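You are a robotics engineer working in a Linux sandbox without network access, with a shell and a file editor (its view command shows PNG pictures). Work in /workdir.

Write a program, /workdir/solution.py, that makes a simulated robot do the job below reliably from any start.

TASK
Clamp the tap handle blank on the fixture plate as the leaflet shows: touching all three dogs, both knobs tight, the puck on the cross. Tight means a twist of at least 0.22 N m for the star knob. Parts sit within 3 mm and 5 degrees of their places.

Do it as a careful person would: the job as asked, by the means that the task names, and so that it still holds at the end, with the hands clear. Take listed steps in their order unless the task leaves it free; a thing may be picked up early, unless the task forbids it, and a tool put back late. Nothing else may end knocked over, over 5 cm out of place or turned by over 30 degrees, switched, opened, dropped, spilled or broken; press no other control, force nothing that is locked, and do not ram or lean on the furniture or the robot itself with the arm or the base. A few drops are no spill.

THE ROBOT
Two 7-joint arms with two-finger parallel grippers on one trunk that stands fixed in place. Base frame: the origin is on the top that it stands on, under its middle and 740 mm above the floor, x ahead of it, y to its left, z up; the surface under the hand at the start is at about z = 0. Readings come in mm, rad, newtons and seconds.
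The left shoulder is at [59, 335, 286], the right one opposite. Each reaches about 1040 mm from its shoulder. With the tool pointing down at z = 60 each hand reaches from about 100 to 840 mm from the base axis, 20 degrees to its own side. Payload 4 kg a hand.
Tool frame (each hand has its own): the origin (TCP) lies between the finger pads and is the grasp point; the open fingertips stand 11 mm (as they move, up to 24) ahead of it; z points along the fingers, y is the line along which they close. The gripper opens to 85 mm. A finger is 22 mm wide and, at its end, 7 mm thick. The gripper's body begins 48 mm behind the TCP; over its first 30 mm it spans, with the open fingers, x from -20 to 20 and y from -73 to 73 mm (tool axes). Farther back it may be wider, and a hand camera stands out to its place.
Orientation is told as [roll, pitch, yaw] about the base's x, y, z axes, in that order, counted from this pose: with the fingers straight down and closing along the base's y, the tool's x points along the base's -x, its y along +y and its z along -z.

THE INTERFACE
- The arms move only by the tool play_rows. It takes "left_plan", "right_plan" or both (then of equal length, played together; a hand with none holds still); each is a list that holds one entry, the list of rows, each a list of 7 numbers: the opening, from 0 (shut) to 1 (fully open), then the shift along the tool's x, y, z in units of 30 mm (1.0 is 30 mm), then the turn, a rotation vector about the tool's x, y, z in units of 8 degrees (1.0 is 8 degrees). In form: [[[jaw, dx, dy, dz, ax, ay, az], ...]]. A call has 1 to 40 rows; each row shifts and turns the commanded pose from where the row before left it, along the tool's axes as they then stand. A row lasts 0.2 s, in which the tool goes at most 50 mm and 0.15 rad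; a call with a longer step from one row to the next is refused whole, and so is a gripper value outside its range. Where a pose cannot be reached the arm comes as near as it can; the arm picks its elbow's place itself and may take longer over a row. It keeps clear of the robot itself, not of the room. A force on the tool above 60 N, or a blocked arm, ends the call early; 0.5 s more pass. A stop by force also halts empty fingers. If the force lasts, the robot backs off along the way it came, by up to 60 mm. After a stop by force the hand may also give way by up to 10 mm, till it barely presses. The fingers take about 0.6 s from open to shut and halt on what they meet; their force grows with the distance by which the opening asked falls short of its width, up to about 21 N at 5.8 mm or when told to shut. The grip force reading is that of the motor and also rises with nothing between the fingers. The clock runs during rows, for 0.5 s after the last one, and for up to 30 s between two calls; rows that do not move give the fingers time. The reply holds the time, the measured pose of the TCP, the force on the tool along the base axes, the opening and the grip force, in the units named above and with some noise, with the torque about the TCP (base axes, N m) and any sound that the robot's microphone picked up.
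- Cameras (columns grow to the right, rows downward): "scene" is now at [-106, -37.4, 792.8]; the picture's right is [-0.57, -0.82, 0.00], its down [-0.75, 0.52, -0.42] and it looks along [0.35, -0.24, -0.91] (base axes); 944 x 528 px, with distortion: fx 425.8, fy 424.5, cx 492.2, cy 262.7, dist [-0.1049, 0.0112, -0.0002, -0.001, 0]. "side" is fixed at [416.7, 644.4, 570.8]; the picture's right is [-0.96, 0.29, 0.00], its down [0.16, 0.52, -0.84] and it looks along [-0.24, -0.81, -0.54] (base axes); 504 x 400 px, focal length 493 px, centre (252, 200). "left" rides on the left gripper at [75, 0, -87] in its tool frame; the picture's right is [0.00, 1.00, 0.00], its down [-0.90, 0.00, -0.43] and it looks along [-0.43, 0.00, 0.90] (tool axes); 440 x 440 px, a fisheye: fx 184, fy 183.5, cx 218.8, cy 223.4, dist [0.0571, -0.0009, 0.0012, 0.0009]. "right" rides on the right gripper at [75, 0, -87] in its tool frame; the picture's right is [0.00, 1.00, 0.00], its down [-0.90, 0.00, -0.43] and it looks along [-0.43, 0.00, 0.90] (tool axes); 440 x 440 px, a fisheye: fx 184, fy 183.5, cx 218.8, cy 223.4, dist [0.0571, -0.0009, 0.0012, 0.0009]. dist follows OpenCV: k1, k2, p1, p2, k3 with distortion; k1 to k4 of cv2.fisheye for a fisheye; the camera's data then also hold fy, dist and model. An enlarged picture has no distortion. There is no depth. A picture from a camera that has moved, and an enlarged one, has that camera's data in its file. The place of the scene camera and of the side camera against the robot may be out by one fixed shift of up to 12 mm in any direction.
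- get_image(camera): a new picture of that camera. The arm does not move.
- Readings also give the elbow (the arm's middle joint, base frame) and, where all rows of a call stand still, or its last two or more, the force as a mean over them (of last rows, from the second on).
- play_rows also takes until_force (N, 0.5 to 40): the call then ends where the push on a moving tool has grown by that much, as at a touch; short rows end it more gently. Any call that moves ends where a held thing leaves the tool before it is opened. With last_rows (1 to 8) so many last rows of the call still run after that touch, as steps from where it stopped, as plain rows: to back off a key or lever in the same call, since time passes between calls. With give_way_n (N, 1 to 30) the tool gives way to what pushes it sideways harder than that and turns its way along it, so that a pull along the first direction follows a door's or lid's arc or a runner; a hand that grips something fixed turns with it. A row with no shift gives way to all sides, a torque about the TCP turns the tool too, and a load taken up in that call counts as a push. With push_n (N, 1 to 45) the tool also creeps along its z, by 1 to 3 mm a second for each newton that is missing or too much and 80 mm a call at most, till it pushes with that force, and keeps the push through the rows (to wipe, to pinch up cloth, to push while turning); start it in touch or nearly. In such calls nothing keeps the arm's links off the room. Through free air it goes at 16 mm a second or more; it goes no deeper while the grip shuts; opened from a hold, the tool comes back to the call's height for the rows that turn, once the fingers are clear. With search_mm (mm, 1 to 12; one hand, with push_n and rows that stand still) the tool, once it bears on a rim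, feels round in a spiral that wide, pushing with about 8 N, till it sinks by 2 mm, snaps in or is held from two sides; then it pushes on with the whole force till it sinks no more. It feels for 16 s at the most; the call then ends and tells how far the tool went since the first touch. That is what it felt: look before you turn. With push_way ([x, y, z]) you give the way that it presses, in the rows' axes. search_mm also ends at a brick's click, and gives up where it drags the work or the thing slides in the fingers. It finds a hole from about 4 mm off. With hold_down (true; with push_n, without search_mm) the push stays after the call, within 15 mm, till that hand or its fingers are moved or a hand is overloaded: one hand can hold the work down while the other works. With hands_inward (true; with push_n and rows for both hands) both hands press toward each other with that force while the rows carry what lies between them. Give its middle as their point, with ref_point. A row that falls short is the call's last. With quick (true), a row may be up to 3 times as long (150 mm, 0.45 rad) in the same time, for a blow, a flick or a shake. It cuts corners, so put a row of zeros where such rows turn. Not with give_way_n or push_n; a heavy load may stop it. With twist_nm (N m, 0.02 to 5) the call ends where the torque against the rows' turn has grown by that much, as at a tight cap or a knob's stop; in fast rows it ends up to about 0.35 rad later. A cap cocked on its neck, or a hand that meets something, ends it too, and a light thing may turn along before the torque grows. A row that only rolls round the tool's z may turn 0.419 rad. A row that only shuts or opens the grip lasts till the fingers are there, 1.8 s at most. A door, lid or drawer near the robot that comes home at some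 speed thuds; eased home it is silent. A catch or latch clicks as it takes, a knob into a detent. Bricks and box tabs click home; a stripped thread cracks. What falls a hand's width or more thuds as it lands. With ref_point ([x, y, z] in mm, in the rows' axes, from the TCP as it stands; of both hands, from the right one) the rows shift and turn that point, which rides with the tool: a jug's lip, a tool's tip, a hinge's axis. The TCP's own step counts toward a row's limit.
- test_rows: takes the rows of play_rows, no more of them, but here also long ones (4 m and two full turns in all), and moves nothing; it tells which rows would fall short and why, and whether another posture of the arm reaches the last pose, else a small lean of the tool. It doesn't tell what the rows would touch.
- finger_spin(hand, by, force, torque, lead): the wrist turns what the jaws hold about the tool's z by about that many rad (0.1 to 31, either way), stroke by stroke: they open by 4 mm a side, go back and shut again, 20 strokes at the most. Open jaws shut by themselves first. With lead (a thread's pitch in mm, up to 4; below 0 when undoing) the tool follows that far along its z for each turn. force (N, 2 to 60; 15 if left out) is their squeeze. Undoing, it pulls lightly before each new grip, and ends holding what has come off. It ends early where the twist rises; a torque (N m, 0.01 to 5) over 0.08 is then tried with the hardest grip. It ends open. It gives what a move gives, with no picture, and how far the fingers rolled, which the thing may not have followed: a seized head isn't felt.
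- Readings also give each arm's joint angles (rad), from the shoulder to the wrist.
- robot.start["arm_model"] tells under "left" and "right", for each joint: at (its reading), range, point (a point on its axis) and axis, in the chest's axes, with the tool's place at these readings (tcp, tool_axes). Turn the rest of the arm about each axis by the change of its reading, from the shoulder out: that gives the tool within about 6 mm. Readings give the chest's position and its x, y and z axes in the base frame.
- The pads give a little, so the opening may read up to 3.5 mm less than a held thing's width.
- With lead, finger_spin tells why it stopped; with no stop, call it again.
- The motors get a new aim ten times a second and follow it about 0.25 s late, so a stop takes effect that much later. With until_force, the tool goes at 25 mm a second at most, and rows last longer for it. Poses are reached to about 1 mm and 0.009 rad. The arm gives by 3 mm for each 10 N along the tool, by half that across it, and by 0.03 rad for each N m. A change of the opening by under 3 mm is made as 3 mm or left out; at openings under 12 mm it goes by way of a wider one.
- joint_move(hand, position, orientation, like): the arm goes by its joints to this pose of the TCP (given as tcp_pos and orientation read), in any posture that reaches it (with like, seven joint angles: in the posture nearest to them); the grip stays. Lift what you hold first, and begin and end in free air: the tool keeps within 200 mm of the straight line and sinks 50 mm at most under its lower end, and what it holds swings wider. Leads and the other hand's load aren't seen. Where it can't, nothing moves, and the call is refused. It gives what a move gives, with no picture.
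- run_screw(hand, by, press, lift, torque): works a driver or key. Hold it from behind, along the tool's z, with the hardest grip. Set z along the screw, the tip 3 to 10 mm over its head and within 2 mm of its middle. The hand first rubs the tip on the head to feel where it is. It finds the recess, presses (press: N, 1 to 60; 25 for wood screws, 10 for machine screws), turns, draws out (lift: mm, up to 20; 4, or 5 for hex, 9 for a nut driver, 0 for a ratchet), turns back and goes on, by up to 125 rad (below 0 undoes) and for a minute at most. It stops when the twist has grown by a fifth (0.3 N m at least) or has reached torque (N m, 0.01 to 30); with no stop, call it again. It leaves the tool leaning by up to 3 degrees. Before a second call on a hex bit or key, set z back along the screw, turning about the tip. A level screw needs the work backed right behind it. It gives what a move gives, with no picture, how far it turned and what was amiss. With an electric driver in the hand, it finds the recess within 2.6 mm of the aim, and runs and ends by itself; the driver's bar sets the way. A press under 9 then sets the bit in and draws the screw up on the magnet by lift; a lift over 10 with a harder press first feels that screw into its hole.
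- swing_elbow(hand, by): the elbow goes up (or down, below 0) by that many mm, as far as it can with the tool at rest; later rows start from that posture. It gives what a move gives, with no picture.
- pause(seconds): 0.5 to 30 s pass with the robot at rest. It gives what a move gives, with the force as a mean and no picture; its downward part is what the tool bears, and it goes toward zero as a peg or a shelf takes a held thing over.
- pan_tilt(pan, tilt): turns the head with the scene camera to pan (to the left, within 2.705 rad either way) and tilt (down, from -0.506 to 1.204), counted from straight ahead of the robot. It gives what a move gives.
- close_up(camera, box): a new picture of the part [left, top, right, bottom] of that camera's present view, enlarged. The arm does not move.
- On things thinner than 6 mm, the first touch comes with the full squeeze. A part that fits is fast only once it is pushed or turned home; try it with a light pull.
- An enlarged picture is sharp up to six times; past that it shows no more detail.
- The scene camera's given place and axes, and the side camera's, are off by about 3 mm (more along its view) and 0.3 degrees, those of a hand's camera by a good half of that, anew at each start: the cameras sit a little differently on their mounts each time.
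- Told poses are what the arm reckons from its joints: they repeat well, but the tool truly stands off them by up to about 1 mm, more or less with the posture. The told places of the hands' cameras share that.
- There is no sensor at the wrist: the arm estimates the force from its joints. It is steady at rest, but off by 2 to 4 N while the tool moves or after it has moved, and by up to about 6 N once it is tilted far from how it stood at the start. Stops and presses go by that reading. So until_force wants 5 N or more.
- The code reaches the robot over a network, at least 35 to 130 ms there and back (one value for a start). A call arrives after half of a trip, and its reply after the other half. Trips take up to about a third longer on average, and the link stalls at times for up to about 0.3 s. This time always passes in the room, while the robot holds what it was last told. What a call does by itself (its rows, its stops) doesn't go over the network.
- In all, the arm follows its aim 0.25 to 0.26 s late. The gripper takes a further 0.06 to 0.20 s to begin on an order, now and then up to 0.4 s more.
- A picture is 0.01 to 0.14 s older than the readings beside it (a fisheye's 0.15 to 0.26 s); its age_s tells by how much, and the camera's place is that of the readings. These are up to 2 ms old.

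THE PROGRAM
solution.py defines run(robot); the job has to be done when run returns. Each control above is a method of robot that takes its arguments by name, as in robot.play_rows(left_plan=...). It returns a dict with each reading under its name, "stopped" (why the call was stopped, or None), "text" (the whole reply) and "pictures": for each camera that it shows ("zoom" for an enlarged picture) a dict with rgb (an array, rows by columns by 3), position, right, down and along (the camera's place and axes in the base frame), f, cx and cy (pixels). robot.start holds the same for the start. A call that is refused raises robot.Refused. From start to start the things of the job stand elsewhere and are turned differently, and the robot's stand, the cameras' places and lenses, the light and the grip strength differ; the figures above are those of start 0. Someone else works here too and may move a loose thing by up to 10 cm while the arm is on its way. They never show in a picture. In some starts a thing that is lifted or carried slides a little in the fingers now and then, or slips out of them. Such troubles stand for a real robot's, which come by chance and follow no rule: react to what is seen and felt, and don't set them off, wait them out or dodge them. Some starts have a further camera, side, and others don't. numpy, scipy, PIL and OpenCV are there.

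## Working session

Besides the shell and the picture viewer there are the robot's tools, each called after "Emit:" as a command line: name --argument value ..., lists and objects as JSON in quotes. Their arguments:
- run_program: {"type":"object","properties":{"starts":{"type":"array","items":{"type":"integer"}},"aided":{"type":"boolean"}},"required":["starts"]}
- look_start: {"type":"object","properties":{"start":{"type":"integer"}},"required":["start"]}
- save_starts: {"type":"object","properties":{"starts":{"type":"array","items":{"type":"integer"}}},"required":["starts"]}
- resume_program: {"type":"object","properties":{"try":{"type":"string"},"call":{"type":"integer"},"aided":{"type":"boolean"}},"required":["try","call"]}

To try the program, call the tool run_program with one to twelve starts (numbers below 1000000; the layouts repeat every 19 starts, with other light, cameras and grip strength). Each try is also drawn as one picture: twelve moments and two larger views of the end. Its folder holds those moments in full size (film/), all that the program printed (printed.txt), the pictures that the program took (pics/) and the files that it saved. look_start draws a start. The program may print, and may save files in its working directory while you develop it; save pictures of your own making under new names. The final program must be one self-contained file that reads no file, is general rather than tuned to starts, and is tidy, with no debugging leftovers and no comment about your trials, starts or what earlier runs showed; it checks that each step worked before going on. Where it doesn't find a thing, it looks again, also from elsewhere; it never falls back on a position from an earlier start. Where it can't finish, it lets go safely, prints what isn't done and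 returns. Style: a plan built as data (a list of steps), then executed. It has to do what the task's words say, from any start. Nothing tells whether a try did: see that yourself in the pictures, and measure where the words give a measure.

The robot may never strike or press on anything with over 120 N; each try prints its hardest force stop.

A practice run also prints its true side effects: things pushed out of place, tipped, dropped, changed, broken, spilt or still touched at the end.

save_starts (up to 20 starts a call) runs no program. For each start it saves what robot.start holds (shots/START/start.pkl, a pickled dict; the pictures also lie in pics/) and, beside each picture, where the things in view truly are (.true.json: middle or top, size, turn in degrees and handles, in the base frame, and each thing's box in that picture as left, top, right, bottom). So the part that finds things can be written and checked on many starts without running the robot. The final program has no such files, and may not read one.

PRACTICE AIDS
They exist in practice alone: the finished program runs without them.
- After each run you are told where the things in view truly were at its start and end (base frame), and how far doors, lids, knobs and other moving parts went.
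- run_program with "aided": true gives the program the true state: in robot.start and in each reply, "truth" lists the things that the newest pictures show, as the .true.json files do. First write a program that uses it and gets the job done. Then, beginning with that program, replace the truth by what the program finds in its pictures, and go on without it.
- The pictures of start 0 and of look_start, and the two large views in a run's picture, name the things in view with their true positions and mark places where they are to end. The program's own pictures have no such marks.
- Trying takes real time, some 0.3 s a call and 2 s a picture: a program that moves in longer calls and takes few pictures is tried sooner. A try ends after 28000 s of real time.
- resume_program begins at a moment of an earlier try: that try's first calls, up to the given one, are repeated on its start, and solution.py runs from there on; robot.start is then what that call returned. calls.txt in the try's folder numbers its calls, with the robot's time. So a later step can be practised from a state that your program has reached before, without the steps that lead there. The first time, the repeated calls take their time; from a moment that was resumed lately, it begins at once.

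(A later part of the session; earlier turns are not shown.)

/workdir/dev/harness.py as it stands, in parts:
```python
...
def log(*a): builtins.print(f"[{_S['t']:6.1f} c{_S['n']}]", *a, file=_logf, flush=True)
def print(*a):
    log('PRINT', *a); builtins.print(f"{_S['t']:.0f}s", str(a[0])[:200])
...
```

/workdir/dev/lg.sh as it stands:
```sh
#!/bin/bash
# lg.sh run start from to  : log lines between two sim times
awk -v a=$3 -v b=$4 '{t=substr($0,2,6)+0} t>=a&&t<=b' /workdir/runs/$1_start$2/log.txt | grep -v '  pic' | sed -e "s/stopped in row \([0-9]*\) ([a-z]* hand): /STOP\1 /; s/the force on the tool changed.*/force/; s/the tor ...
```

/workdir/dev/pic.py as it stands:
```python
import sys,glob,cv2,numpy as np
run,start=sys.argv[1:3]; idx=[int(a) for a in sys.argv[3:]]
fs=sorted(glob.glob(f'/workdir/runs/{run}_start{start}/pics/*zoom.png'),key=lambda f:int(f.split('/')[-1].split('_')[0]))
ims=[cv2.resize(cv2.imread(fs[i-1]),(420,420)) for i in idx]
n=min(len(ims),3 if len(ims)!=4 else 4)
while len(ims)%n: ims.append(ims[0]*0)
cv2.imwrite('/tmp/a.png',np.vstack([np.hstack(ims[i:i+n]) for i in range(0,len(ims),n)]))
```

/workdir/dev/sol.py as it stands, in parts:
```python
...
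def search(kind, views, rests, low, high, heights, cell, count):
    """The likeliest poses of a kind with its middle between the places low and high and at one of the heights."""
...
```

```bash
cd /workdir; bash dev/lg.sh 039 105 440 665 230 | grep -v "^\[.*\]     [LR] " | head -120
```

```text
[440.7 c315] L 2 jaw 0 -> [204.7 -14.7 64.2] [-0.1 45.1 4.7] F [-1.2 -0.5 -3.8] Tz 0.09 w 21.6 j [0.6 0.9 -0.2 1.7 -0.5 1.2 2.6] 
[442.6 c316] L 6 jaw 0 UF6 -> [204. -15.4 44.5] [-0.4 45. 4.7] F [0.1 -2. -1.3] Tz -0.07 w 21.6 j [0.6 0.9 -0.2 1.7 -0.5 1.1 2.6] STOP6 force
[443.5 c317] L 2 jaw 0 UF6 -> [204.1 -15.4 44.3] [-0.1 45.2 4.8] F [0.1 -2.1 1.9] Tz 0.0 w 21.6 j [0.6 0.9 -0.2 1.7 -0.5 1.1 2.6] 
[443.5 c317] LOWER left -2.1 plate moved [-0.4 0.9] 0.04
[443.5 c317] SEAT True post err [-0.6 0.1 -1.8] trueT0 yaw-97.0
[445.1 c318] L 1 jaw 31 -> [204.1 -15.4 44.2] [-0.1 45.3 4.8] F [0.4 -0.6 -2.9] Tz -0.04 w 31.2 j [0.6 0.9 -0.2 1.7 -0.5 1.1 2.6] 
[446.5 c319] L 4 jaw 31 -> [272. -9.1 110.9] [-0.2 44.8 4.7] F [0.4 -0.1 -2.5] Tz -0.07 w 31.2 j [0.5 0.9 -0.2 1.5 -0.4 1.4 2.6] 
[446.5 c319] INSPECT post [187.4 -16.8 25.2] T0.0 h4.9 {'expected': np.True_}
[449.2 c320] L 10 jaw 31 -> [204.7 -27.2 124.7] [-0.1 0.3 -30.3] F [1.2 -0.5 -1.8] Tz -0.01 w 31.2 j [1.1 0.4 -0.1 2. 0.1 0.7 2.4] 
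[451.0 c322] L 6 jaw 31 -> [209.3 -72.8 120.1] [14.3 4.9 0.9] F [0.9 -1.1 -2.2] Tz 0.18 w 31.2 j [1.2 0.7 0. 1.6 -0. 1.2 1.9] 
[451.0 c323] found post [188.5 -15.8 27.8] T0.0 h3.9 err [0.5 1.2 0.8] trueT0 yaw-97.0 [0.74]
[451.0 c323] STEP put the bar at (-90, -20) cpu 34
[451.0 c323] PICK right bar [354.7 -374.9 27.4] T0.0 h1.8 cost 13.9 width 24 lean 0 0 to [356.7 -92.2 50.]
[458.3 c324] L 33 jaw 31 -> [230. 625. 334.5] [0. -0.1 -119.9] F [0.9 -0.7 -0.1] Tz 0.0 w 31.2 j [0.2 0.2 1.5 1.7 -0.2 1.4 0.3] 
[459.5 c325] SWING {'hand': 'left', 'by': 19.902201942848137} [0.1 0.1 1.3 1.7 -0.1 1.4 0.2] [126.8 334.1 700.8] [230.3 625.1 334.6] None
[462.4 c326] R 11 jaw 33 -> [355.2 -374.8 112.4] [0. 0. -178.1] F [0.6 -0.9 1.3] Tz -0.04 w 32.8 j [0.3 0.3 0.6 2.3 -0.3 0.6 0.5] 
[462.4 c327] REVIEW bar moved [1.2 -0.2 -0.] err [-0.1 0.9 -0.6] trueT0 yaw-88.0 [0.53, 0.54, 0.0] lost []
[465.1 c329] R 10 jaw 33 UF7.0 -> [355.9 -375. 71.8] [0. 0. -178.2] F [2.1 -0.1 1.7] Tz 0.03 w 32.8 j [0.2 0.4 0.5 2.3 -0.4 0.5 0.7] 
[466.9 c330] R 6 jaw 33 UF7.0 -> [355.5 -375.1 47.5] [0. -0.1 -178.7] F [1.5 -1.3 1.1] Tz 0.0 w 32.8 j [0.1 0.5 0.4 2.3 -0.5 0.4 0.7] 
[467.8 c331] R 1 jaw 0 -> [355.6 -375.1 47.5] [0. -0.1 -178.7] F [1.8 -1.2 1.6] Tz 0.02 w 24.0 j [0.1 0.5 0.4 2.3 -0.5 0.4 0.7] 
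[469.1 c332] R 4 jaw 0 UF12 -> [355.8 -374.9 62.2] [0. -0.1 -178.7] F [0. 0.1 -0.8] Tz -0.05 w 24.0 j [0.2 0.5 0.4 2.3 -0.5 0.4 0.7] 
[470.1 c333] SLIP time_s: 470.1
[470.1 c333] R 3 jaw 0 -> [356. -375.2 115.2] [0. 0.1 -178.7] F [1.2 -0.2 0.7] Tz -0.14 w 0.0 j [0.3 0.3 0.6 2.3 -0.3 0.6 0.5] STOP3 the held thing left the tool; the commanded pose is now the measured one 
[470.1 c333] PRINT Trouble with "put the bar at (-90, -20)": the bar slipped out of the fingers
[471.4 c334] R 1 jaw 9 -> [356. -375.2 114.9] [0. -0.1 -178.7] F [0.9 0.1 0.8] Tz -0.06 w 10.0 j [0.3 0.3 0.6 2.3 -0.3 0.6 0.5] 
[471.4 c334] INSPECT bar [356.5 -375.2 95.1] T0.1 h1.3 {'expected': True}
[473.0 c335] R 5 jaw 9 -> [339.8 -384.4 196.] [0.1 0.3 -149.9] F [1.1 -0.4 0.2] Tz 0.03 w 10.0 j [0.3 0.1 0.5 2.2 -0.1 0.9 0.8] 
[474.6 c337] R 5 jaw 9 -> [318.6 -308.4 196.3] [-0.1 0.1 -120.] F [2.1 -2.9 -0.4] Tz -0.04 w 10.0 j [0.4 0. 0.3 2.2 -0. 0.9 1.] 
[474.6 c338] identify 0.26 bar [333. -348.7 78.] T31.1 h0.6
[474.6 c338] NOT found
[474.6 c338] HANDVIEW [356.5 -375.2 20.] 177.27128425310542
[476.8 c339] R 4 jaw 9 -> [365.6 -359.5 243.3] [0. -0.3 -120.1] F [-0.4 -1.8 0.4] Tz -0.07 w 10.0 j [0.3 0.1 0.4 2. -0. 1.1 1.2] 
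[476.8 c340] INSPECT bar [357.6 -372.1 26.] T0.0 h-10.0 {}
[479.0 c341] R 6 jaw 9 -> [357.2 -390.1 126.3] [-0.1 0.1 -90.] F [-1.1 -0.1 1.2] Tz -0.03 w 10.0 j [0.1 0.3 0.4 2.2 -0.2 0.6 2.] 
[480.6 c343] R 5 jaw 9 -> [414.5 -436.4 127.4] [0.1 -0.2 -120.1] F [0.7 -0.7 0.4] Tz -0.1 w 10.0 j [0.1 0.4 0.5 2. -0.3 0.7 1.6] 
[480.6 c344] identify 0.66 bar [357.2 -370.9 26.7] T0.0 h-7.9
[480.6 c344] found bar [357.2 -370.9 26.7] T0.0 h-7.9 err [-0.8 1.1 -1.3] trueT0 yaw-98.0 [0.59]
[480.6 c344] STEP put the bar at (-90, -20) cpu 36
[480.6 c344] PICK right bar [357.2 -370.9 26.7] T0.0 h-7.9 cost 14.9 width 24 lean 8 8 to [356.7 -92.2 50.]
[484.4 c345] R 11 jaw 33 -> [368.9 -372.7 112.5] [-0.4 -8. 172.4] F [2.5 -2.1 -0.4] Tz -0.05 w 32.8 j [0.4 0.5 0.8 2.1 -0.4 0.9 0.5] 
[485.8 c346] SWING {'hand': 'right', 'by': 28.599866187733483} [0.2 0.4 0.5 2.1 -0.3 0.8 0.3] [235.8 -296.9 667.] [369.1 -372.8 112.7] None
[485.8 c347] REVIEW bar moved [-0.5 -0.2 0.] err [-1.3 0.9 -1.3] trueT0 yaw-98.0 [0.4, 0.57] lost []
[488.5 c349] R 10 jaw 33 UF7.0 -> [362.6 -372.1 72.5] [0.1 -8. 171.9] F [1.3 -0.8 0.5] Tz -0.04 w 32.8 j [0.2 0.5 0.4 2.2 -0.3 0.7 0.3] 
[490.2 c350] R 6 jaw 33 UF7.0 -> [359.8 -371.6 48.2] [0.1 -8. 171.9] F [1.6 0.4 1.] Tz 0.07 w 32.8 j [0.1 0.6 0.4 2.2 -0.4 0.6 0.4] 
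[491.2 c351] R 1 jaw 0 -> [359.7 -371.5 48.1] [0.1 -8. 171.9] F [1.4 0.7 1.1] Tz 0.07 w 24.0 j [0.1 0.6 0.4 2.2 -0.4 0.6 0.4] 
[492.5 c352] R 4 jaw 0 UF12 -> [359.3 -371.4 63.8] [0.1 -8. 171.9] F [0. 0.4 -1.6] Tz -0.1 w 24.0 j [0.2 0.5 0.4 2.2 -0.3 0.6 0.4] 
[493.7 c353] R 3 jaw 0 -> [359.4 -371.5 115.5] [0.1 -8. 171.9] F [0.7 -1.2 -0.1] Tz -0.07 w 24.0 j [0.2 0.4 0.5 2.1 -0.2 0.8 0.3] 
[497.2 c354] R 15 jaw 0 -> [358.5 -90.5 115.] [0.1 -8.1 79.8] F [1. -1.1 -0.8] Tz -0.09 w 24.0 j [1.1 0.5 0.7 2.1 -0.7 0.7 -1.7] 
[498.5 c355] SWING {'hand': 'right', 'by': 21.940823537147708} [1. 0.4 0.5 2.1 -0.5 0.6 -1.8] [166. -191.1 669.1] [358.8 -90.8 115.2] None
[498.5 c356] HOLD bar shift [-0.9 -0. 6.5] turn [0. -0. 0.] | old err [-0.7 0.4 2.7] trueT1 yaw170.0 | new err [-0.4 2.1 -3.5] trueT1 yaw170.0 sup 0.63 0.62 pic 101
[498.5 c357] PLATE [0.78, 0.78] elev 56 moved [-0.3 -0.9] err [-0.6 0.1 -0.] trueT0 yaw170.0
[499.7 c358] R 2 jaw 0 -> [355.9 -94.2 114.9] [-0.4 -8. 79.4] F [1.8 0.7 -1.] Tz -0.04 w 24.0 j [1. 0.4 0.5 2.1 -0.5 0.6 -1.8] 
[500.8 c359] R 3 jaw 0 UF7.0 -> [356.5 -93.1 110.] [0.2 -8. 79.9] F [0.6 -1.9 0.9] Tz 0.11 w 24.0 j [0.9 0.4 0.5 2.1 -0.5 0.6 -1.8] 
[501.8 c360] R 2 jaw 0 -> [356.2 -94.3 107.6] [0.2 -8. 79.9] F [0.5 -0.1 0.4] Tz 0.18 w 24.0 j [0.9 0.4 0.5 2.1 -0.5 0.6 -1.8] 
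[503.1 c361] R 7 jaw 0 UF6 -> [356.2 -93.5 100.4] [0.2 -8. 79.9] F [0.3 -2. -0.3] Tz 0.07 w 24.0 j [0.9 0.4 0.5 2.1 -0.6 0.6 -1.8] STOP4 force
[504.1 c362] R 6 jaw 0 UF6 -> [356.3 -93.5 100.4] [-0.1 -8.1 79.6] F [0.2 -1.8 0.1] Tz -0.02 w 24.0 j [0.9 0.4 0.5 2.1 -0.6 0.6 -1.8] STOP2 force
[504.1 c362] LOWER left 16.6 plate moved [-0.3 -0.9] -0.11
[508.2 c363] R 3 jaw 0 {'push_n': 10, 'search_mm': 4, 'push_way': [0.14, 0.99]} -> [357.2 -92.1 80.3] [-0.2 -8.9 79.8] F [1.5 -2.3 1.2] Tz 0.11 w 24.0 j [0.9 0.5 0.4 2.2 -0.6 0.5 -1.7] STOP3 sank
[508.2 c363] SEARCH sank 20.1
[508.2 c363] SEAT True bar err [0.3 2.2 -3.4] trueT0 yaw170.0
[509.2 c364] R 1 jaw 33 -> [357.3 -92.2 80.2] [-0.1 -8.9 79.8] F [1.7 -2. 1.1] Tz 0.12 w 32.8 j [0.9 0.5 0.4 2.2 -0.6 0.5 -1.7] 
[510.3 c365] R 3 jaw 33 -> [355.1 -102.3 144.8] [-0.2 -9. 79.8] F [0.9 -1.4 -0.5] Tz -0.06 w 32.8 j [1. 0.3 0.5 2.1 -0.5 0.7 -1.9] 
[510.3 c365] INSPECT bar [358.3 -86.8 52.6] T0.0 h-100.2 {'expected': np.True_}
[512.3 c366] R 7 jaw 33 -> [349.2 -69.7 152.6] [0.2 0. 119.9] F [0.7 -2.8 0.1] Tz -0.16 w 32.8 j [1. 0.4 0.4 1.9 -0.2 0.8 -1.6] 
[514.9 c368] R 10 jaw 33 -> [364.9 -39.9 153.2] [0. 0. -179.9] F [0.7 -0.8 0.7] Tz -0.05 w 32.8 j [0.8 0.4 0.1 1.8 -0.1 0.9 -0.7] 
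[514.9 c369] found bar [357.7 -89.4 55.] T0.0 h-100.4 err [-0.3 0.6 -1.] trueT0 yaw170.0 [0.59]
[514.9 c369] STEP put the bar at (90, -20) cpu 37
[514.9 c369] PARK ['bar [234.8 -378.6 27.1] T0.0 h1.7']
[514.9 c369] PICK right bar [234.8 -378.6 27.1] T0.0 h1.7 cost 6.8 width 24 lean 16 16 to [273.1 -23.3 18.]
[517.9 c370] R 11 jaw 33 -> [259. -378.3 113.2] [0. -15.9 -178.4] F [-0.2 0.3 0.] Tz -0.25 w 32.8 j [0. 0.3 0.2 2.3 -0. 0.8 0.2] 
[517.9 c371] REVIEW bar moved [0.2 0.1 -0.] err [-1. 0.6 -0.9] trueT0 yaw-88.0 [0.66, 0.0] lost []
[520.6 c373] R 10 jaw 33 UF7.0 -> [248.7 -377.1 72.4] [0. -16. -178.4] F [0.9 0.1 0.4] Tz -0.06 w 32.8 j [0. 0.4 0.2 2.4 -0.1 0.6 0.3] 
[522.3 c374] R 6 jaw 33 UF7.0 -> [241. -378.2 49.4] [0. -16. -178.4] F [1. -0.3 2.4] Tz 0.07 w 32.8 j [-0. 0.5 0.2 2.4 -0.1 0.5 0.3] 
[523.5 c375] R 1 jaw 0 -> [241.6 -378.3 49.6] [0. -16. -178.4] F [0. -0.4 1.4] Tz -0.06 w 24.0 j [-0. 0.5 0.2 2.4 -0.1 0.5 0.3] 
[524.8 c376] R 4 jaw 0 UF12 -> [241.7 -378.6 64.8] [0. -16. -178.4] F [-0.5 -0.1 0.6] Tz -0.15 w 24.0 j [0. 0.5 0.2 2.4 -0.1 0.6 0.3] 
[526.2 c377] SLIP time_s: 526.2
[526.2 c377] R 3 jaw 0 -> [241.3 -378.7 116.3] [0. -16. -178.4] F [-0.8 -1.4 0.4] Tz -0.2 w 0.0 j [0. 0.3 0.3 2.4 -0. 0.8 0.3] STOP3 the held thing left the tool; the commanded pose is now the measured one 
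[526.2 c377] PRINT Trouble with "put the bar at (90, -20)": the bar slipped out of the fingers
[527.1 c378] R 1 jaw 9 -> [241.3 -378.7 116.2] [0. -16. -178.4] F [-0.8 -1.3 0.1] Tz -0.2 w 10.0 j [0. 0.3 0.3 2.4 -0. 0.8 0.3] 
[527.1 c378] INSPECT bar [235.3 -378.9 94.] T0.0 h1.6 {'expected': True}
[528.5 c379] R 4 jaw 9 -> [235.4 -374.9 216.7] [-4.4 -14.4 -178.] F [1.3 -0.6 -1.1] Tz -0.2 w 10.0 j [0. 0. 0.3 2.2 -0. 1.2 0.3] 
[530.3 c381] R 6 jaw 9 -> [216.6 -449.9 216.4] [3.7 -14.5 149.7] F [-0.6 -0.4 -0.4] Tz -0.09 w 10.0 j [-0.1 0. 0.4 2.2 0.1 1.2 0.] 
[530.3 c382] identify 0.23 bar [262. -358.3 77.1] T30.6 h-177.9
[530.3 c382] NOT found
[530.3 c382] HANDVIEW [235.3 -378.9 20.] 177.27128425310542
[532.2 c383] R 3 jaw 9 -> [251.8 -387.9 242.9] [0.1 -0.1 149.8] F [1.6 -0.8 0.3] Tz 0.01 w 10.0 j [-0. -0.2 0.2 2.2 0.1 1.1 -0.3] 
[532.2 c384] OVERVIEW
[534.9 c385] R 8 jaw 9 -> [229.5 -625.3 335.7] [-0.2 -0.1 119.9] F [1.6 0.1 1.2] Tz -0.3 w 10.0 j [-0.4 0.1 0.7 1.7 -0.1 1.4 0.1] 
[536.0 c394] HANDVIEW [295. -479.9 20.] 220
[538.2 c395] R 5 jaw 9 -> [315.1 -514.8 318.2] [-0.1 0. 119.9] F [0.9 -1.9 -1.2] Tz -0.01 w 10.0 j [-0.2 0. 0.5 1.8 -0. 1.3 -0.4] 
[538.2 c396] HANDVIEW [170 -310 20] 160
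[541.5 c397] R 8 jaw 9 -> [232.7 -319.2 222.2] [14.3 -4.8 119.7] F [0.3 -0.1 0.8] Tz -0.16 w 10.0 j [0.2 -0. 0.1 2.2 0. 1.2 -1.2] 
[541.5 c398] INSPECT bar [224. -381.3 26.] T0.0 h140.0 {}
[543.7 c399] R 6 jaw 9 -> [285.4 -347.8 135.1] [14.4 -4.5 89.2] F [-1.1 -1.1 1.2] Tz -0.16 w 10.0 j [0. 0.3 0.2 2.2 -0.1 0.9 -1.3] 
[546.1 c401] R 9 jaw 9 -> [265.3 -468.4 116.5] [11.1 10. 30.9] F [1.6 -1. 1.1] Tz -0.13 w 10.0 j [-0.1 0.4 0.6 2.2 -0.2 0.8 -1.8] 
[546.1 c402] identify 0.42 bar [227.7 -381.8 39.2] T0.0 h-39.5
[546.1 c402] found bar [227.7 -381.8 39.2] T0.0 h-39.5 err [-4.3 -3.8 5.2] trueT90 yaw41.0 [0.28]
[546.1 c402] STEP put the bar at (90, -20) cpu 41
[546.1 c402] PICK left bar [227.7 -381.8 39.2] T0.0 h-39.5 cost 3.7 width 24 lean 8 8 to [179.4 -61.2 50.]
[550.3 c403] R 14 jaw 9 -> [230.9 -624.4 336.1] [0. 0. 120.] F [1.3 -2.3 -0.2] Tz 0.17 w 10.0 j [-0.6 0.1 0.5 1.7 -0. 1.4 0.] 
[557.1 c404] L 31 jaw 33 -> [218.3 -373.9 124.2] [0.1 7.8 140.4] F [0.7 -1.2 -0.5] Tz -0.1 w 31.2 j [1.5 1.1 0.4 0.6 -0.3 1.3 -0.6] 
[557.1 c405] REVIEW bar moved [-1.3 0.3 0.] err [-5.6 -3.5 5.2] trueT90 yaw41.0 [0.29] lost ['bar [226.4 -381.5 39.2] T0.0 h-39.6']
[557.1 c405] PRINT Trouble with "put the bar at (90, -20)": something has moved at the bar
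[557.1 c405] INSPECT bar [226.4 -381.5 39.2] T0.0 h-39.6 {'expected': True}
[564.0 c406] L 31 jaw 33 -> [228.6 625.2 335.3] [0.3 0. -120.] F [1. -0.8 -0.6] Tz -0.05 w 31.2 j [0.1 0.1 1.3 1.7 -0.1 1.4 0.2] 
[566.3 c407] R 9 jaw 9 -> [255.5 -403.6 162.5] [3.3 -14.6 149.9] F [1.6 0. 1.1] Tz -0.12 w 10.0 j [-0.2 0.2 0.1 2.2 -0. 1. -0.1] 
[568.8 c409] R 9 jaw 9 -> [256.1 -346.3 155.9] [-11.1 -10.5 -149.3] F [0.5 -1.3 -0.9] Tz -0.21 w 10.0 j [-0.2 0.2 -0.1 2.3 -0. 0.9 0.7] 
[568.8 c410] identify 0.34 bar [236.2 -371.2 47.5] T34.1 h-39.3
[568.8 c410] NOT found
[568.8 c410] HANDVIEW [226.4 -381.5 20.] 177.27128425310542
[570.7 c411] R 4 jaw 9 -> [254.3 -419.3 243.1] [0. 0.2 -150.] F [1.4 0. -0.3] Tz -0.18 w 10.0 j [-0.4 -0.2 0. 2.2 0. 1.1 1.] 
[570.7 c412] OVERVIEW
[574.4 c413] R 13 jaw 9 -> [229.3 -625.3 335.3] [-0.2 -0.2 120.] F [1.9 -0.1 0.1] Tz -0.1 w 10.0 j [-0.7 0.1 0.4 1.7 -0. 1.4 0.] 
[575.4 c422] HANDVIEW [295. -479.9 20.] 220
[577.8 c423] R 5 jaw 9 -> [316.6 -514.8 317.9] [0.2 0. 120.2] F [1.9 -1.9 0.3] Tz -0.16 w 10.0 j [-0.5 0. 0.2 1.8 -0. 1.3 -0.4] 
[577.8 c424] HANDVIEW [170 -310 20] 160
[581.0 c425] R 8 jaw 9 -> [232.3 -320. 222.2] [14. -5. 119.7] F [-1.2 -2.2 0.7] Tz 0.01 w 10.0 j [-0.1 0. -0.2 2.2 0. 1.2 -1.1] 
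[581.0 c426] HANDVIEW [170 -560 20] 160
[583.8 c427] R 8 jaw 9 -> [211. -557.5 213.3] [0. 0.1 89.7] F [1.1 -0.4 1.5] Tz -0.14 w 10.0 j [-0.6 0. 0.4 2.2 -0. 0.9 -0.6] 
[583.8 c428] HANDVIEW [400 -310 20] 160
```

```bash
cd /workdir; cat dev/rl.py; python dev/pic.py 039 135 90 91 92 94; cp /tmp/a.png /tmp/b.png; grep -n "pic " runs/039_start105/log.txt | sed -n '104,130p' | cut -c1-80
```

```text
"""helpers to reload a run: log, states, views"""
import re,glob,json,pickle,cv2,numpy as np,types
from sol import *
np.set_printoptions(precision=1,suppress=True,linewidth=200)
class Run:
    def __init__(s,run,start):
        s.dir=f'/workdir/runs/{run}_start{start}'
        s.log=open(s.dir+'/log.txt').read().split('\n')
        s.states=pickle.load(open(s.dir+'/states.pkl','rb'))
        s.files=sorted(glob.glob(s.dir+'/pics/*zoom.png'),key=lambda f:int(f.split('/')[-1].split('_')[0]))
        s.pics={}; arm={}
        for i,l in enumerate(s.log):
            m=re.match(r'\[\s*([\d.]+) c(\d+)\]\s+([LR]) \d+ jaw .*-> \[(.*?)\] \[(.*?)\] F.* w ([\d.]+)',l)
            if m:
                f=lambda t:np.array(t.split(),float)
                arm[{'L':'left','R':'right'}[m[3]]]=(frame(Rotation.from_euler('xyz',f(m[5]),degrees=True).as_matrix(),f(m[4]))@DOWN,float(m[6]))
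            m=re.match(r"\[\s*([\d.]+) c(\d+)\]\s+pic (\d+) \{'camera': '(\w+)'",l)
            if m: s.pics[int(m[3])]=dict(t=float(m[1]),call=int(m[2]),cam=m[4],arm=arm.get(m[4]),line=i)
        s.start=next(iter(s.states.values()))['start']
    def state(s,call):
        ks=[k for k in s.states if k<=call and s.states[k]['things']]
        return s.states[max(ks)] if ks else s.states[min(k for k in s.states if s.states[k]['things'])]
    def world(s,call): return World([Thing(k,p.copy()) for k,p in s.state(call)['things']])
    def view(s,n):
        p=s.pics[n]; f=s.files[n-1]; pic=json.load(open(f[:-4]+'.json')); pic['rgb']=cv2.imread(f)[...,::-1].copy()
        st=s.state(p['call']); logs=np.log(s.start['pictures'][p['cam']]['rgb'].reshape(-1,3)+8.0)
        cam=types.SimpleNamespace(correction=st['cams'][['left','right','scene'].index(p['cam'])][1],cast=np.median(logs-logs[:,1:2],0))
        v=View(cam,pic)
        if p['arm']: v.cover(carry_balls(p['arm'][0],gripper_balls(p['arm'][1])))
        return v
def draw(v,things,world=None,size=520):
    im=v.rgb[...,::-1].copy(); im[v.hidden>0]//=2; k=size/im.shape[1]; im=cv2.resize(im,None,fx=k,fy=k)
    for t in things:
        pts=outline(t.kind,t.pose,v.eye,2)[0]; pts=pts[in_sight(pts,t,v,world)]
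        for p in (v.project(pts)+.5)*k: cv2.circle(im,tuple(map(int,p)),1,(0,255,0),-1)
    return im
def rectify(v,pose,z,half=(170,170),k=2):
    u,w=np.meshgrid(np.arange(-half[0],half[0],1/k),np.arange(half[1],-half[1],-1/k))
    px=v.project(carry(pose,np.c_[u.ravel(),w.ravel(),np.full(u.size,z)])).astype(np.float32).reshape(*u.shape,2)
    im=cv2.remap(v.rgb[...,::-1].copy(),px[...,0],px[...,1],cv2.INTER_LINEAR)
    for a in range(-150,151,50):
        cv2.line(im,(int((a+half[0])*k),0),(int((a+half[0])*k),12),(0,255,0)); cv2.line(im,(0,int((half[1]-a)*k)),(12,int((half[1]-a)*k)),(0,255,0))
    return im
448:[ 435.2 c311]  HOLD post shift [0. 0. 0.] turn [0. 0. 0.] | old err [-1.   0
449:[ 435.2 c312]    pic 91 {'camera': 'left', 'box': [140, 177, 297, 338]}
462:[ 449.2 c321]    pic 92 {'camera': 'left', 'box': [172, 151, 266, 245]}
464:[ 451.0 c323]    pic 93 {'camera': 'left', 'box': [202, 157, 291, 246]}
471:[ 462.4 c327]    pic 94 {'camera': 'right', 'box': [155, 155, 282, 282]}
486:[ 473.0 c336]    pic 95 {'camera': 'right', 'box': [158, 137, 279, 260]}
488:[ 474.6 c338]    pic 96 {'camera': 'right', 'box': [213, 186, 321, 293]}
493:[ 476.8 c340]    pic 97 {'camera': 'right', 'box': [132, 113, 305, 290]}
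496:[ 479.0 c342]    pic 98 {'camera': 'right', 'box': [158, 138, 279, 261]}
498:[ 480.6 c344]    pic 99 {'camera': 'right', 'box': [95, 134, 214, 255]}
505:[ 485.8 c347]    pic 100 {'camera': 'right', 'box': [156, 155, 281, 281]}
514:[ 498.5 c356]    pic 101 {'camera': 'right', 'box': [134, 160, 303, 333]}
515:[ 498.5 c356]  HOLD bar shift [-0.9 -0.   6.5] turn [ 0. -0.  0.] | old err 
516:[ 498.5 c357]    pic 102 {'camera': 'right', 'box': [119, 116, 321, 320]}
531:[ 512.3 c367]    pic 103 {'camera': 'right', 'box': [158, 137, 279, 260]}
533:[ 514.9 c369]    pic 104 {'camera': 'right', 'box': [198, 161, 313, 276]}
539:[ 517.9 c371]    pic 105 {'camera': 'right', 'box': [156, 154, 280, 279]}
554:[ 528.5 c380]    pic 106 {'camera': 'right', 'box': [171, 128, 286, 244]}
556:[ 530.3 c382]    pic 107 {'camera': 'right', 'box': [106, 146, 215, 257]}
561:[ 532.2 c384]    pic 108 {'camera': 'right', 'box': [132, 114, 305, 291]}
564:[ 536.0 c388]    pic 109 {'camera': 'scene', 'box': [162, 8, 866, 402]}
565:[ 536.0 c389]    pic 110 {'camera': 'scene', 'box': [211, 215, 490, 371]}
566:[ 536.0 c390]    pic 111 {'camera': 'scene', 'box': [412, 200, 683, 351]}
567:[ 536.0 c391]    pic 112 {'camera': 'scene', 'box': [594, 178, 870, 336]}
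568:[ 536.0 c392]    pic 113 {'camera': 'scene', 'box': [224, 114, 480, 257]}
569:[ 536.0 c393]    pic 114 {'camera': 'scene', 'box': [406, 99, 656, 237]}
570:[ 536.0 c394]    pic 115 {'camera': 'scene', 'box': [575, 86, 828, 228]}
```

View /tmp/b.png

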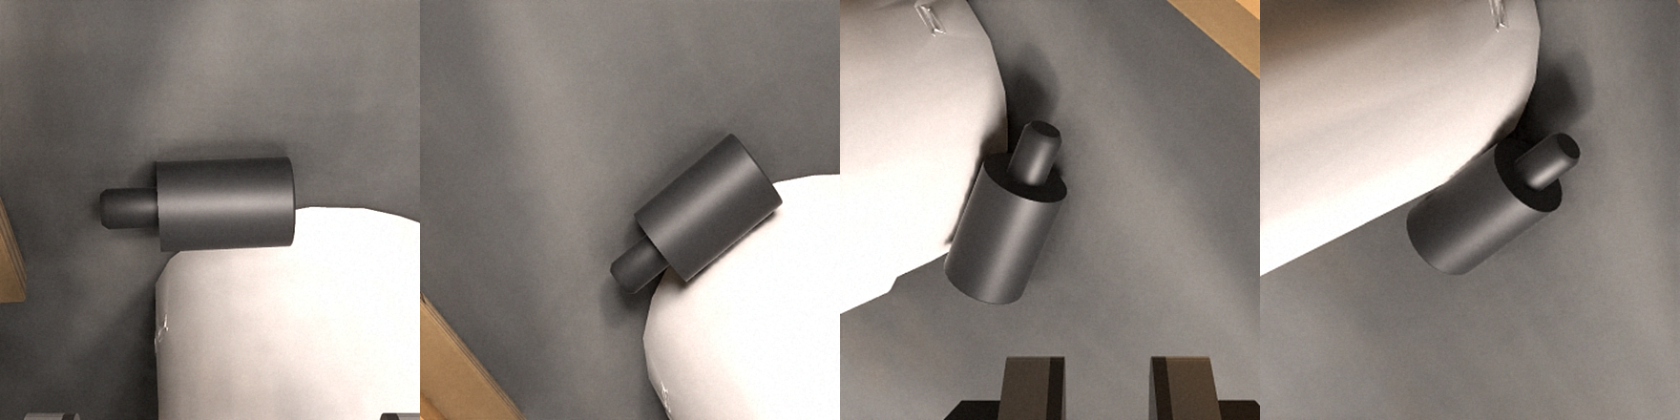

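```bash
cd /workdir; grep -n "pic " runs/039_start105/log.txt | grep "c40[0-9]\]\|c39[5-9]\]\|c410\]" | cut -c1-80; python dev/pic.py 039 105 105 108 117 118 119 120
```

```text
573:[ 538.2 c396]    pic 116 {'camera': 'right', 'box': [132, 114, 305, 290]}
576:[ 541.5 c398]    pic 117 {'camera': 'right', 'box': [136, 121, 300, 288]}
579:[ 543.7 c400]    pic 118 {'camera': 'right', 'box': [185, 119, 302, 236]}
581:[ 546.1 c402]    pic 119 {'camera': 'right', 'box': [221, 175, 330, 284]}
588:[ 557.1 c405]    pic 120 {'camera': 'left', 'box': [156, 154, 281, 280]}
594:[ 566.3 c408]    pic 121 {'camera': 'right', 'box': [157, 155, 262, 261]}
596:[ 568.8 c410]    pic 122 {'camera': 'right', 'box': [193, 170, 300, 276]}
```

View /tmp/a.png

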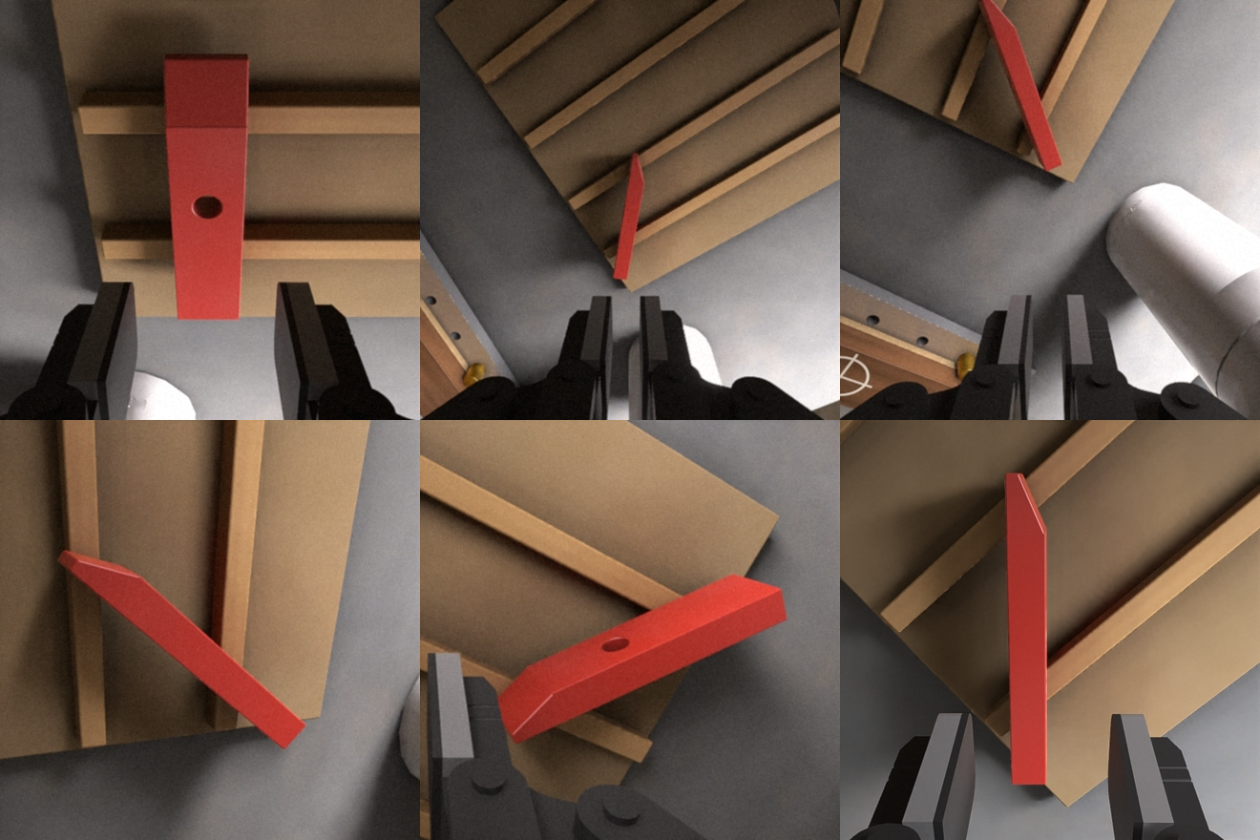

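```bash
cd /workdir; python - <<'EOF'
import glob,re
for f in sorted(glob.glob('runs/*/log.txt')):
    L=open(f).read().split('\n')
    for i,l in enumerate(L):
        m=re.search(r'the (\w+) slipped',l)
        if m and 'PRINT' in l:
            k=m[1]
            p=[x for x in L[:i] if ' PICK ' in x][-1:]
            a=[x for x in L[i:] if 'found '+k in x][:1]
            print(f.split('/')[1],l[:9],k); print('   ',p[0][14:130] if p else ''); print('   ',re.sub(r' F .*','',L[i-1][14:140])); print('   ',a[0][:130] if a else None)
EOF
```

```text
020_start9 [ 152.2 c dog
    PICK left dog [312.2 189.   29.2] T0.0 h12.1 cost 3.3 width 16 lean 15 15 to [154.4   5.6  18. ]
       L 3 jaw 0  -> [315.5 193.1 132.7] [-0.3 15.  40.8]
    [ 159.3 c88]   found dog [297.1 201.8  20.5] T90.0 h-124.9 err [0.1 0.8 0.5] trueT90 yaw55.0 [0.43]
020_start9 [ 212.9 c dog
     PICK left dog [245.9 235.2  30. ] T0.0 h-1.5 cost 4.6 width 16 lean 15 15 to [255.4   7.5  18. ]
        L 3 jaw 0  -> [249.1 235.3 133.1] [  -0.1  -14.7 -177.6]
    [ 220.5 c122]   found dog [261.5 182.3  28.4] T179.5 h-177.6 err [-0.5  0.3 -1.6] trueT180 yaw-6.0 [0.57]
021_start9 [ 215.0 c dog
     PICK left dog [246.2 234.9  30.3] T0.0 h-2.1 cost 4.1 width 16 lean 15 15 to [377.8 -51.4  18. ]
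        L 3 jaw 0  -> [244.  235.  132.5] [ -0.2 -14.9 165.4]
    [ 222.5 c140]   found dog [242.1 270.3  19.1] T89.6 h25.4 err [-0.9  0.3 -0.9] trueT90 yaw-173.0 [0.57]
022_start59 [ 636.9 c blank
     PICK right blank [254.1 -97.3  38.1] T14.9 h-89.7 cost 3.6 width 55 lean 17 8 to [ 250.3 -104.5   26. ]
        R 3 jaw 0  -> [260.1 -94.  122. ] [-15.1  -7.8 -88.2]
    [ 644.3 c479]   found blank [234.7 -99.2  36.7] T0.0 h90.7 err [-1.3 -0.2 -1.3] trueT0 yaw90.0 [0.59]
037_start98 [ 625.4 c bar
     PICK right bar [ 371.  -392.7   27.1] T0.0 h-1.9 cost 3.1 width 24 lean 8 8 to [250.9 -58.6  50. ]
        R 4 jaw 0 {'until_force': 12} -> [ 373.9 -394.    63.7] [ -0.3  -7.7 177.9]
    [ 631.5 c414]   found bar [ 371.4 -393.4   28.2] T0.0 h-0.4 err [-0.6 -0.4  0.2] trueT0 yaw-90.0 [0.24]
037_start98 [ 711.9 c knob
     PICK right knob [163.7  97.6  10.6] T0.0 h-19.1 cost 12.4 width 37.5 lean 0 0 to [251.4 -58.6  69. ]
        R 5 jaw 0  -> [250.1 -59.3 116.1] [ -1.5  -0.1 109.9]
    [ 720.4 c477]   found knob [250.8 -58.1  81.3] T0.0 h88.2 err [ 0.8 -0.1  0.3] trueT0 yaw-151.0 [0.15]
039_start105 [ 470.1 c bar
     PICK right bar [ 354.7 -374.9   27.4] T0.0 h1.8 cost 13.9 width 24 lean 0 0 to [356.7 -92.2  50. ]
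        R 3 jaw 0  -> [ 356.  -375.2  115.2] [   0.     0.1 -178.7]
    [ 480.6 c344]   found bar [ 357.2 -370.9   26.7] T0.0 h-7.9 err [-0.8  1.1 -1.3] trueT0 yaw-98.0 [0.59]
039_start105 [ 526.2 c bar
     PICK right bar [ 234.8 -378.6   27.1] T0.0 h1.7 cost 6.8 width 24 lean 16 16 to [273.1 -23.3  18. ]
        R 3 jaw 0  -> [ 241.3 -378.7  116.3] [   0.   -16.  -178.4]
    [ 546.1 c402]   found bar [ 227.7 -381.8   39.2] T0.0 h-39.5 err [-4.3 -3.8  5.2] trueT90 yaw41.0 [0.28]
039_start151 [ 279.4 c dog
     PICK right dog [169.2 242.4  18.7] T0.0 h2.6 cost 2.5 width 16 lean 0 0 to [339.1 -54.9  18. ]
        R 3 jaw 0  -> [173.3 242.3 129.1] [  -0.1    0.  -176.1]
    [ 302.6 c164]   found dog [132.1 241.4   8. ] T89.8 h98.4 err [0.1 0.4 0. ] trueT90 yaw65.0 [0.05]
039_start151 [ 562.8 c blank
     PICK right blank [ 290.6 -414.3   33.2] T0.0 h179.1 cost 2.5 width 55 lean 16 16 to [ 300.7 -103.6   26. ]
        R 15 jaw 0  -> [ 317.1 -375.7  147.1] [   0.9  -16.4 -166.1]
    [ 575.9 c328]   found blank [ 294.8 -416.    32.8] T0.0 h0.8 err [-0.2  0.  -1.2] trueT0 yaw1.0 [0.62]
039_start151 [1332.6 c puck
     PICK left puck [ 304.9 -100.6   58.8] T0.0 h30.2 cost 0.9 width 30 lean 0 0 to [304.3 -98.   50. ]
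        L 2 jaw 0  -> [303.6 -98.9 113.9] [ 0.   0.  32.5]
    [1342.3 c844]   found puck [304.6 -99.   58.9] T0.0 h3.5 err [-1.4 -1.   0.9] trueT0 yaw24.0 [0.12]
```

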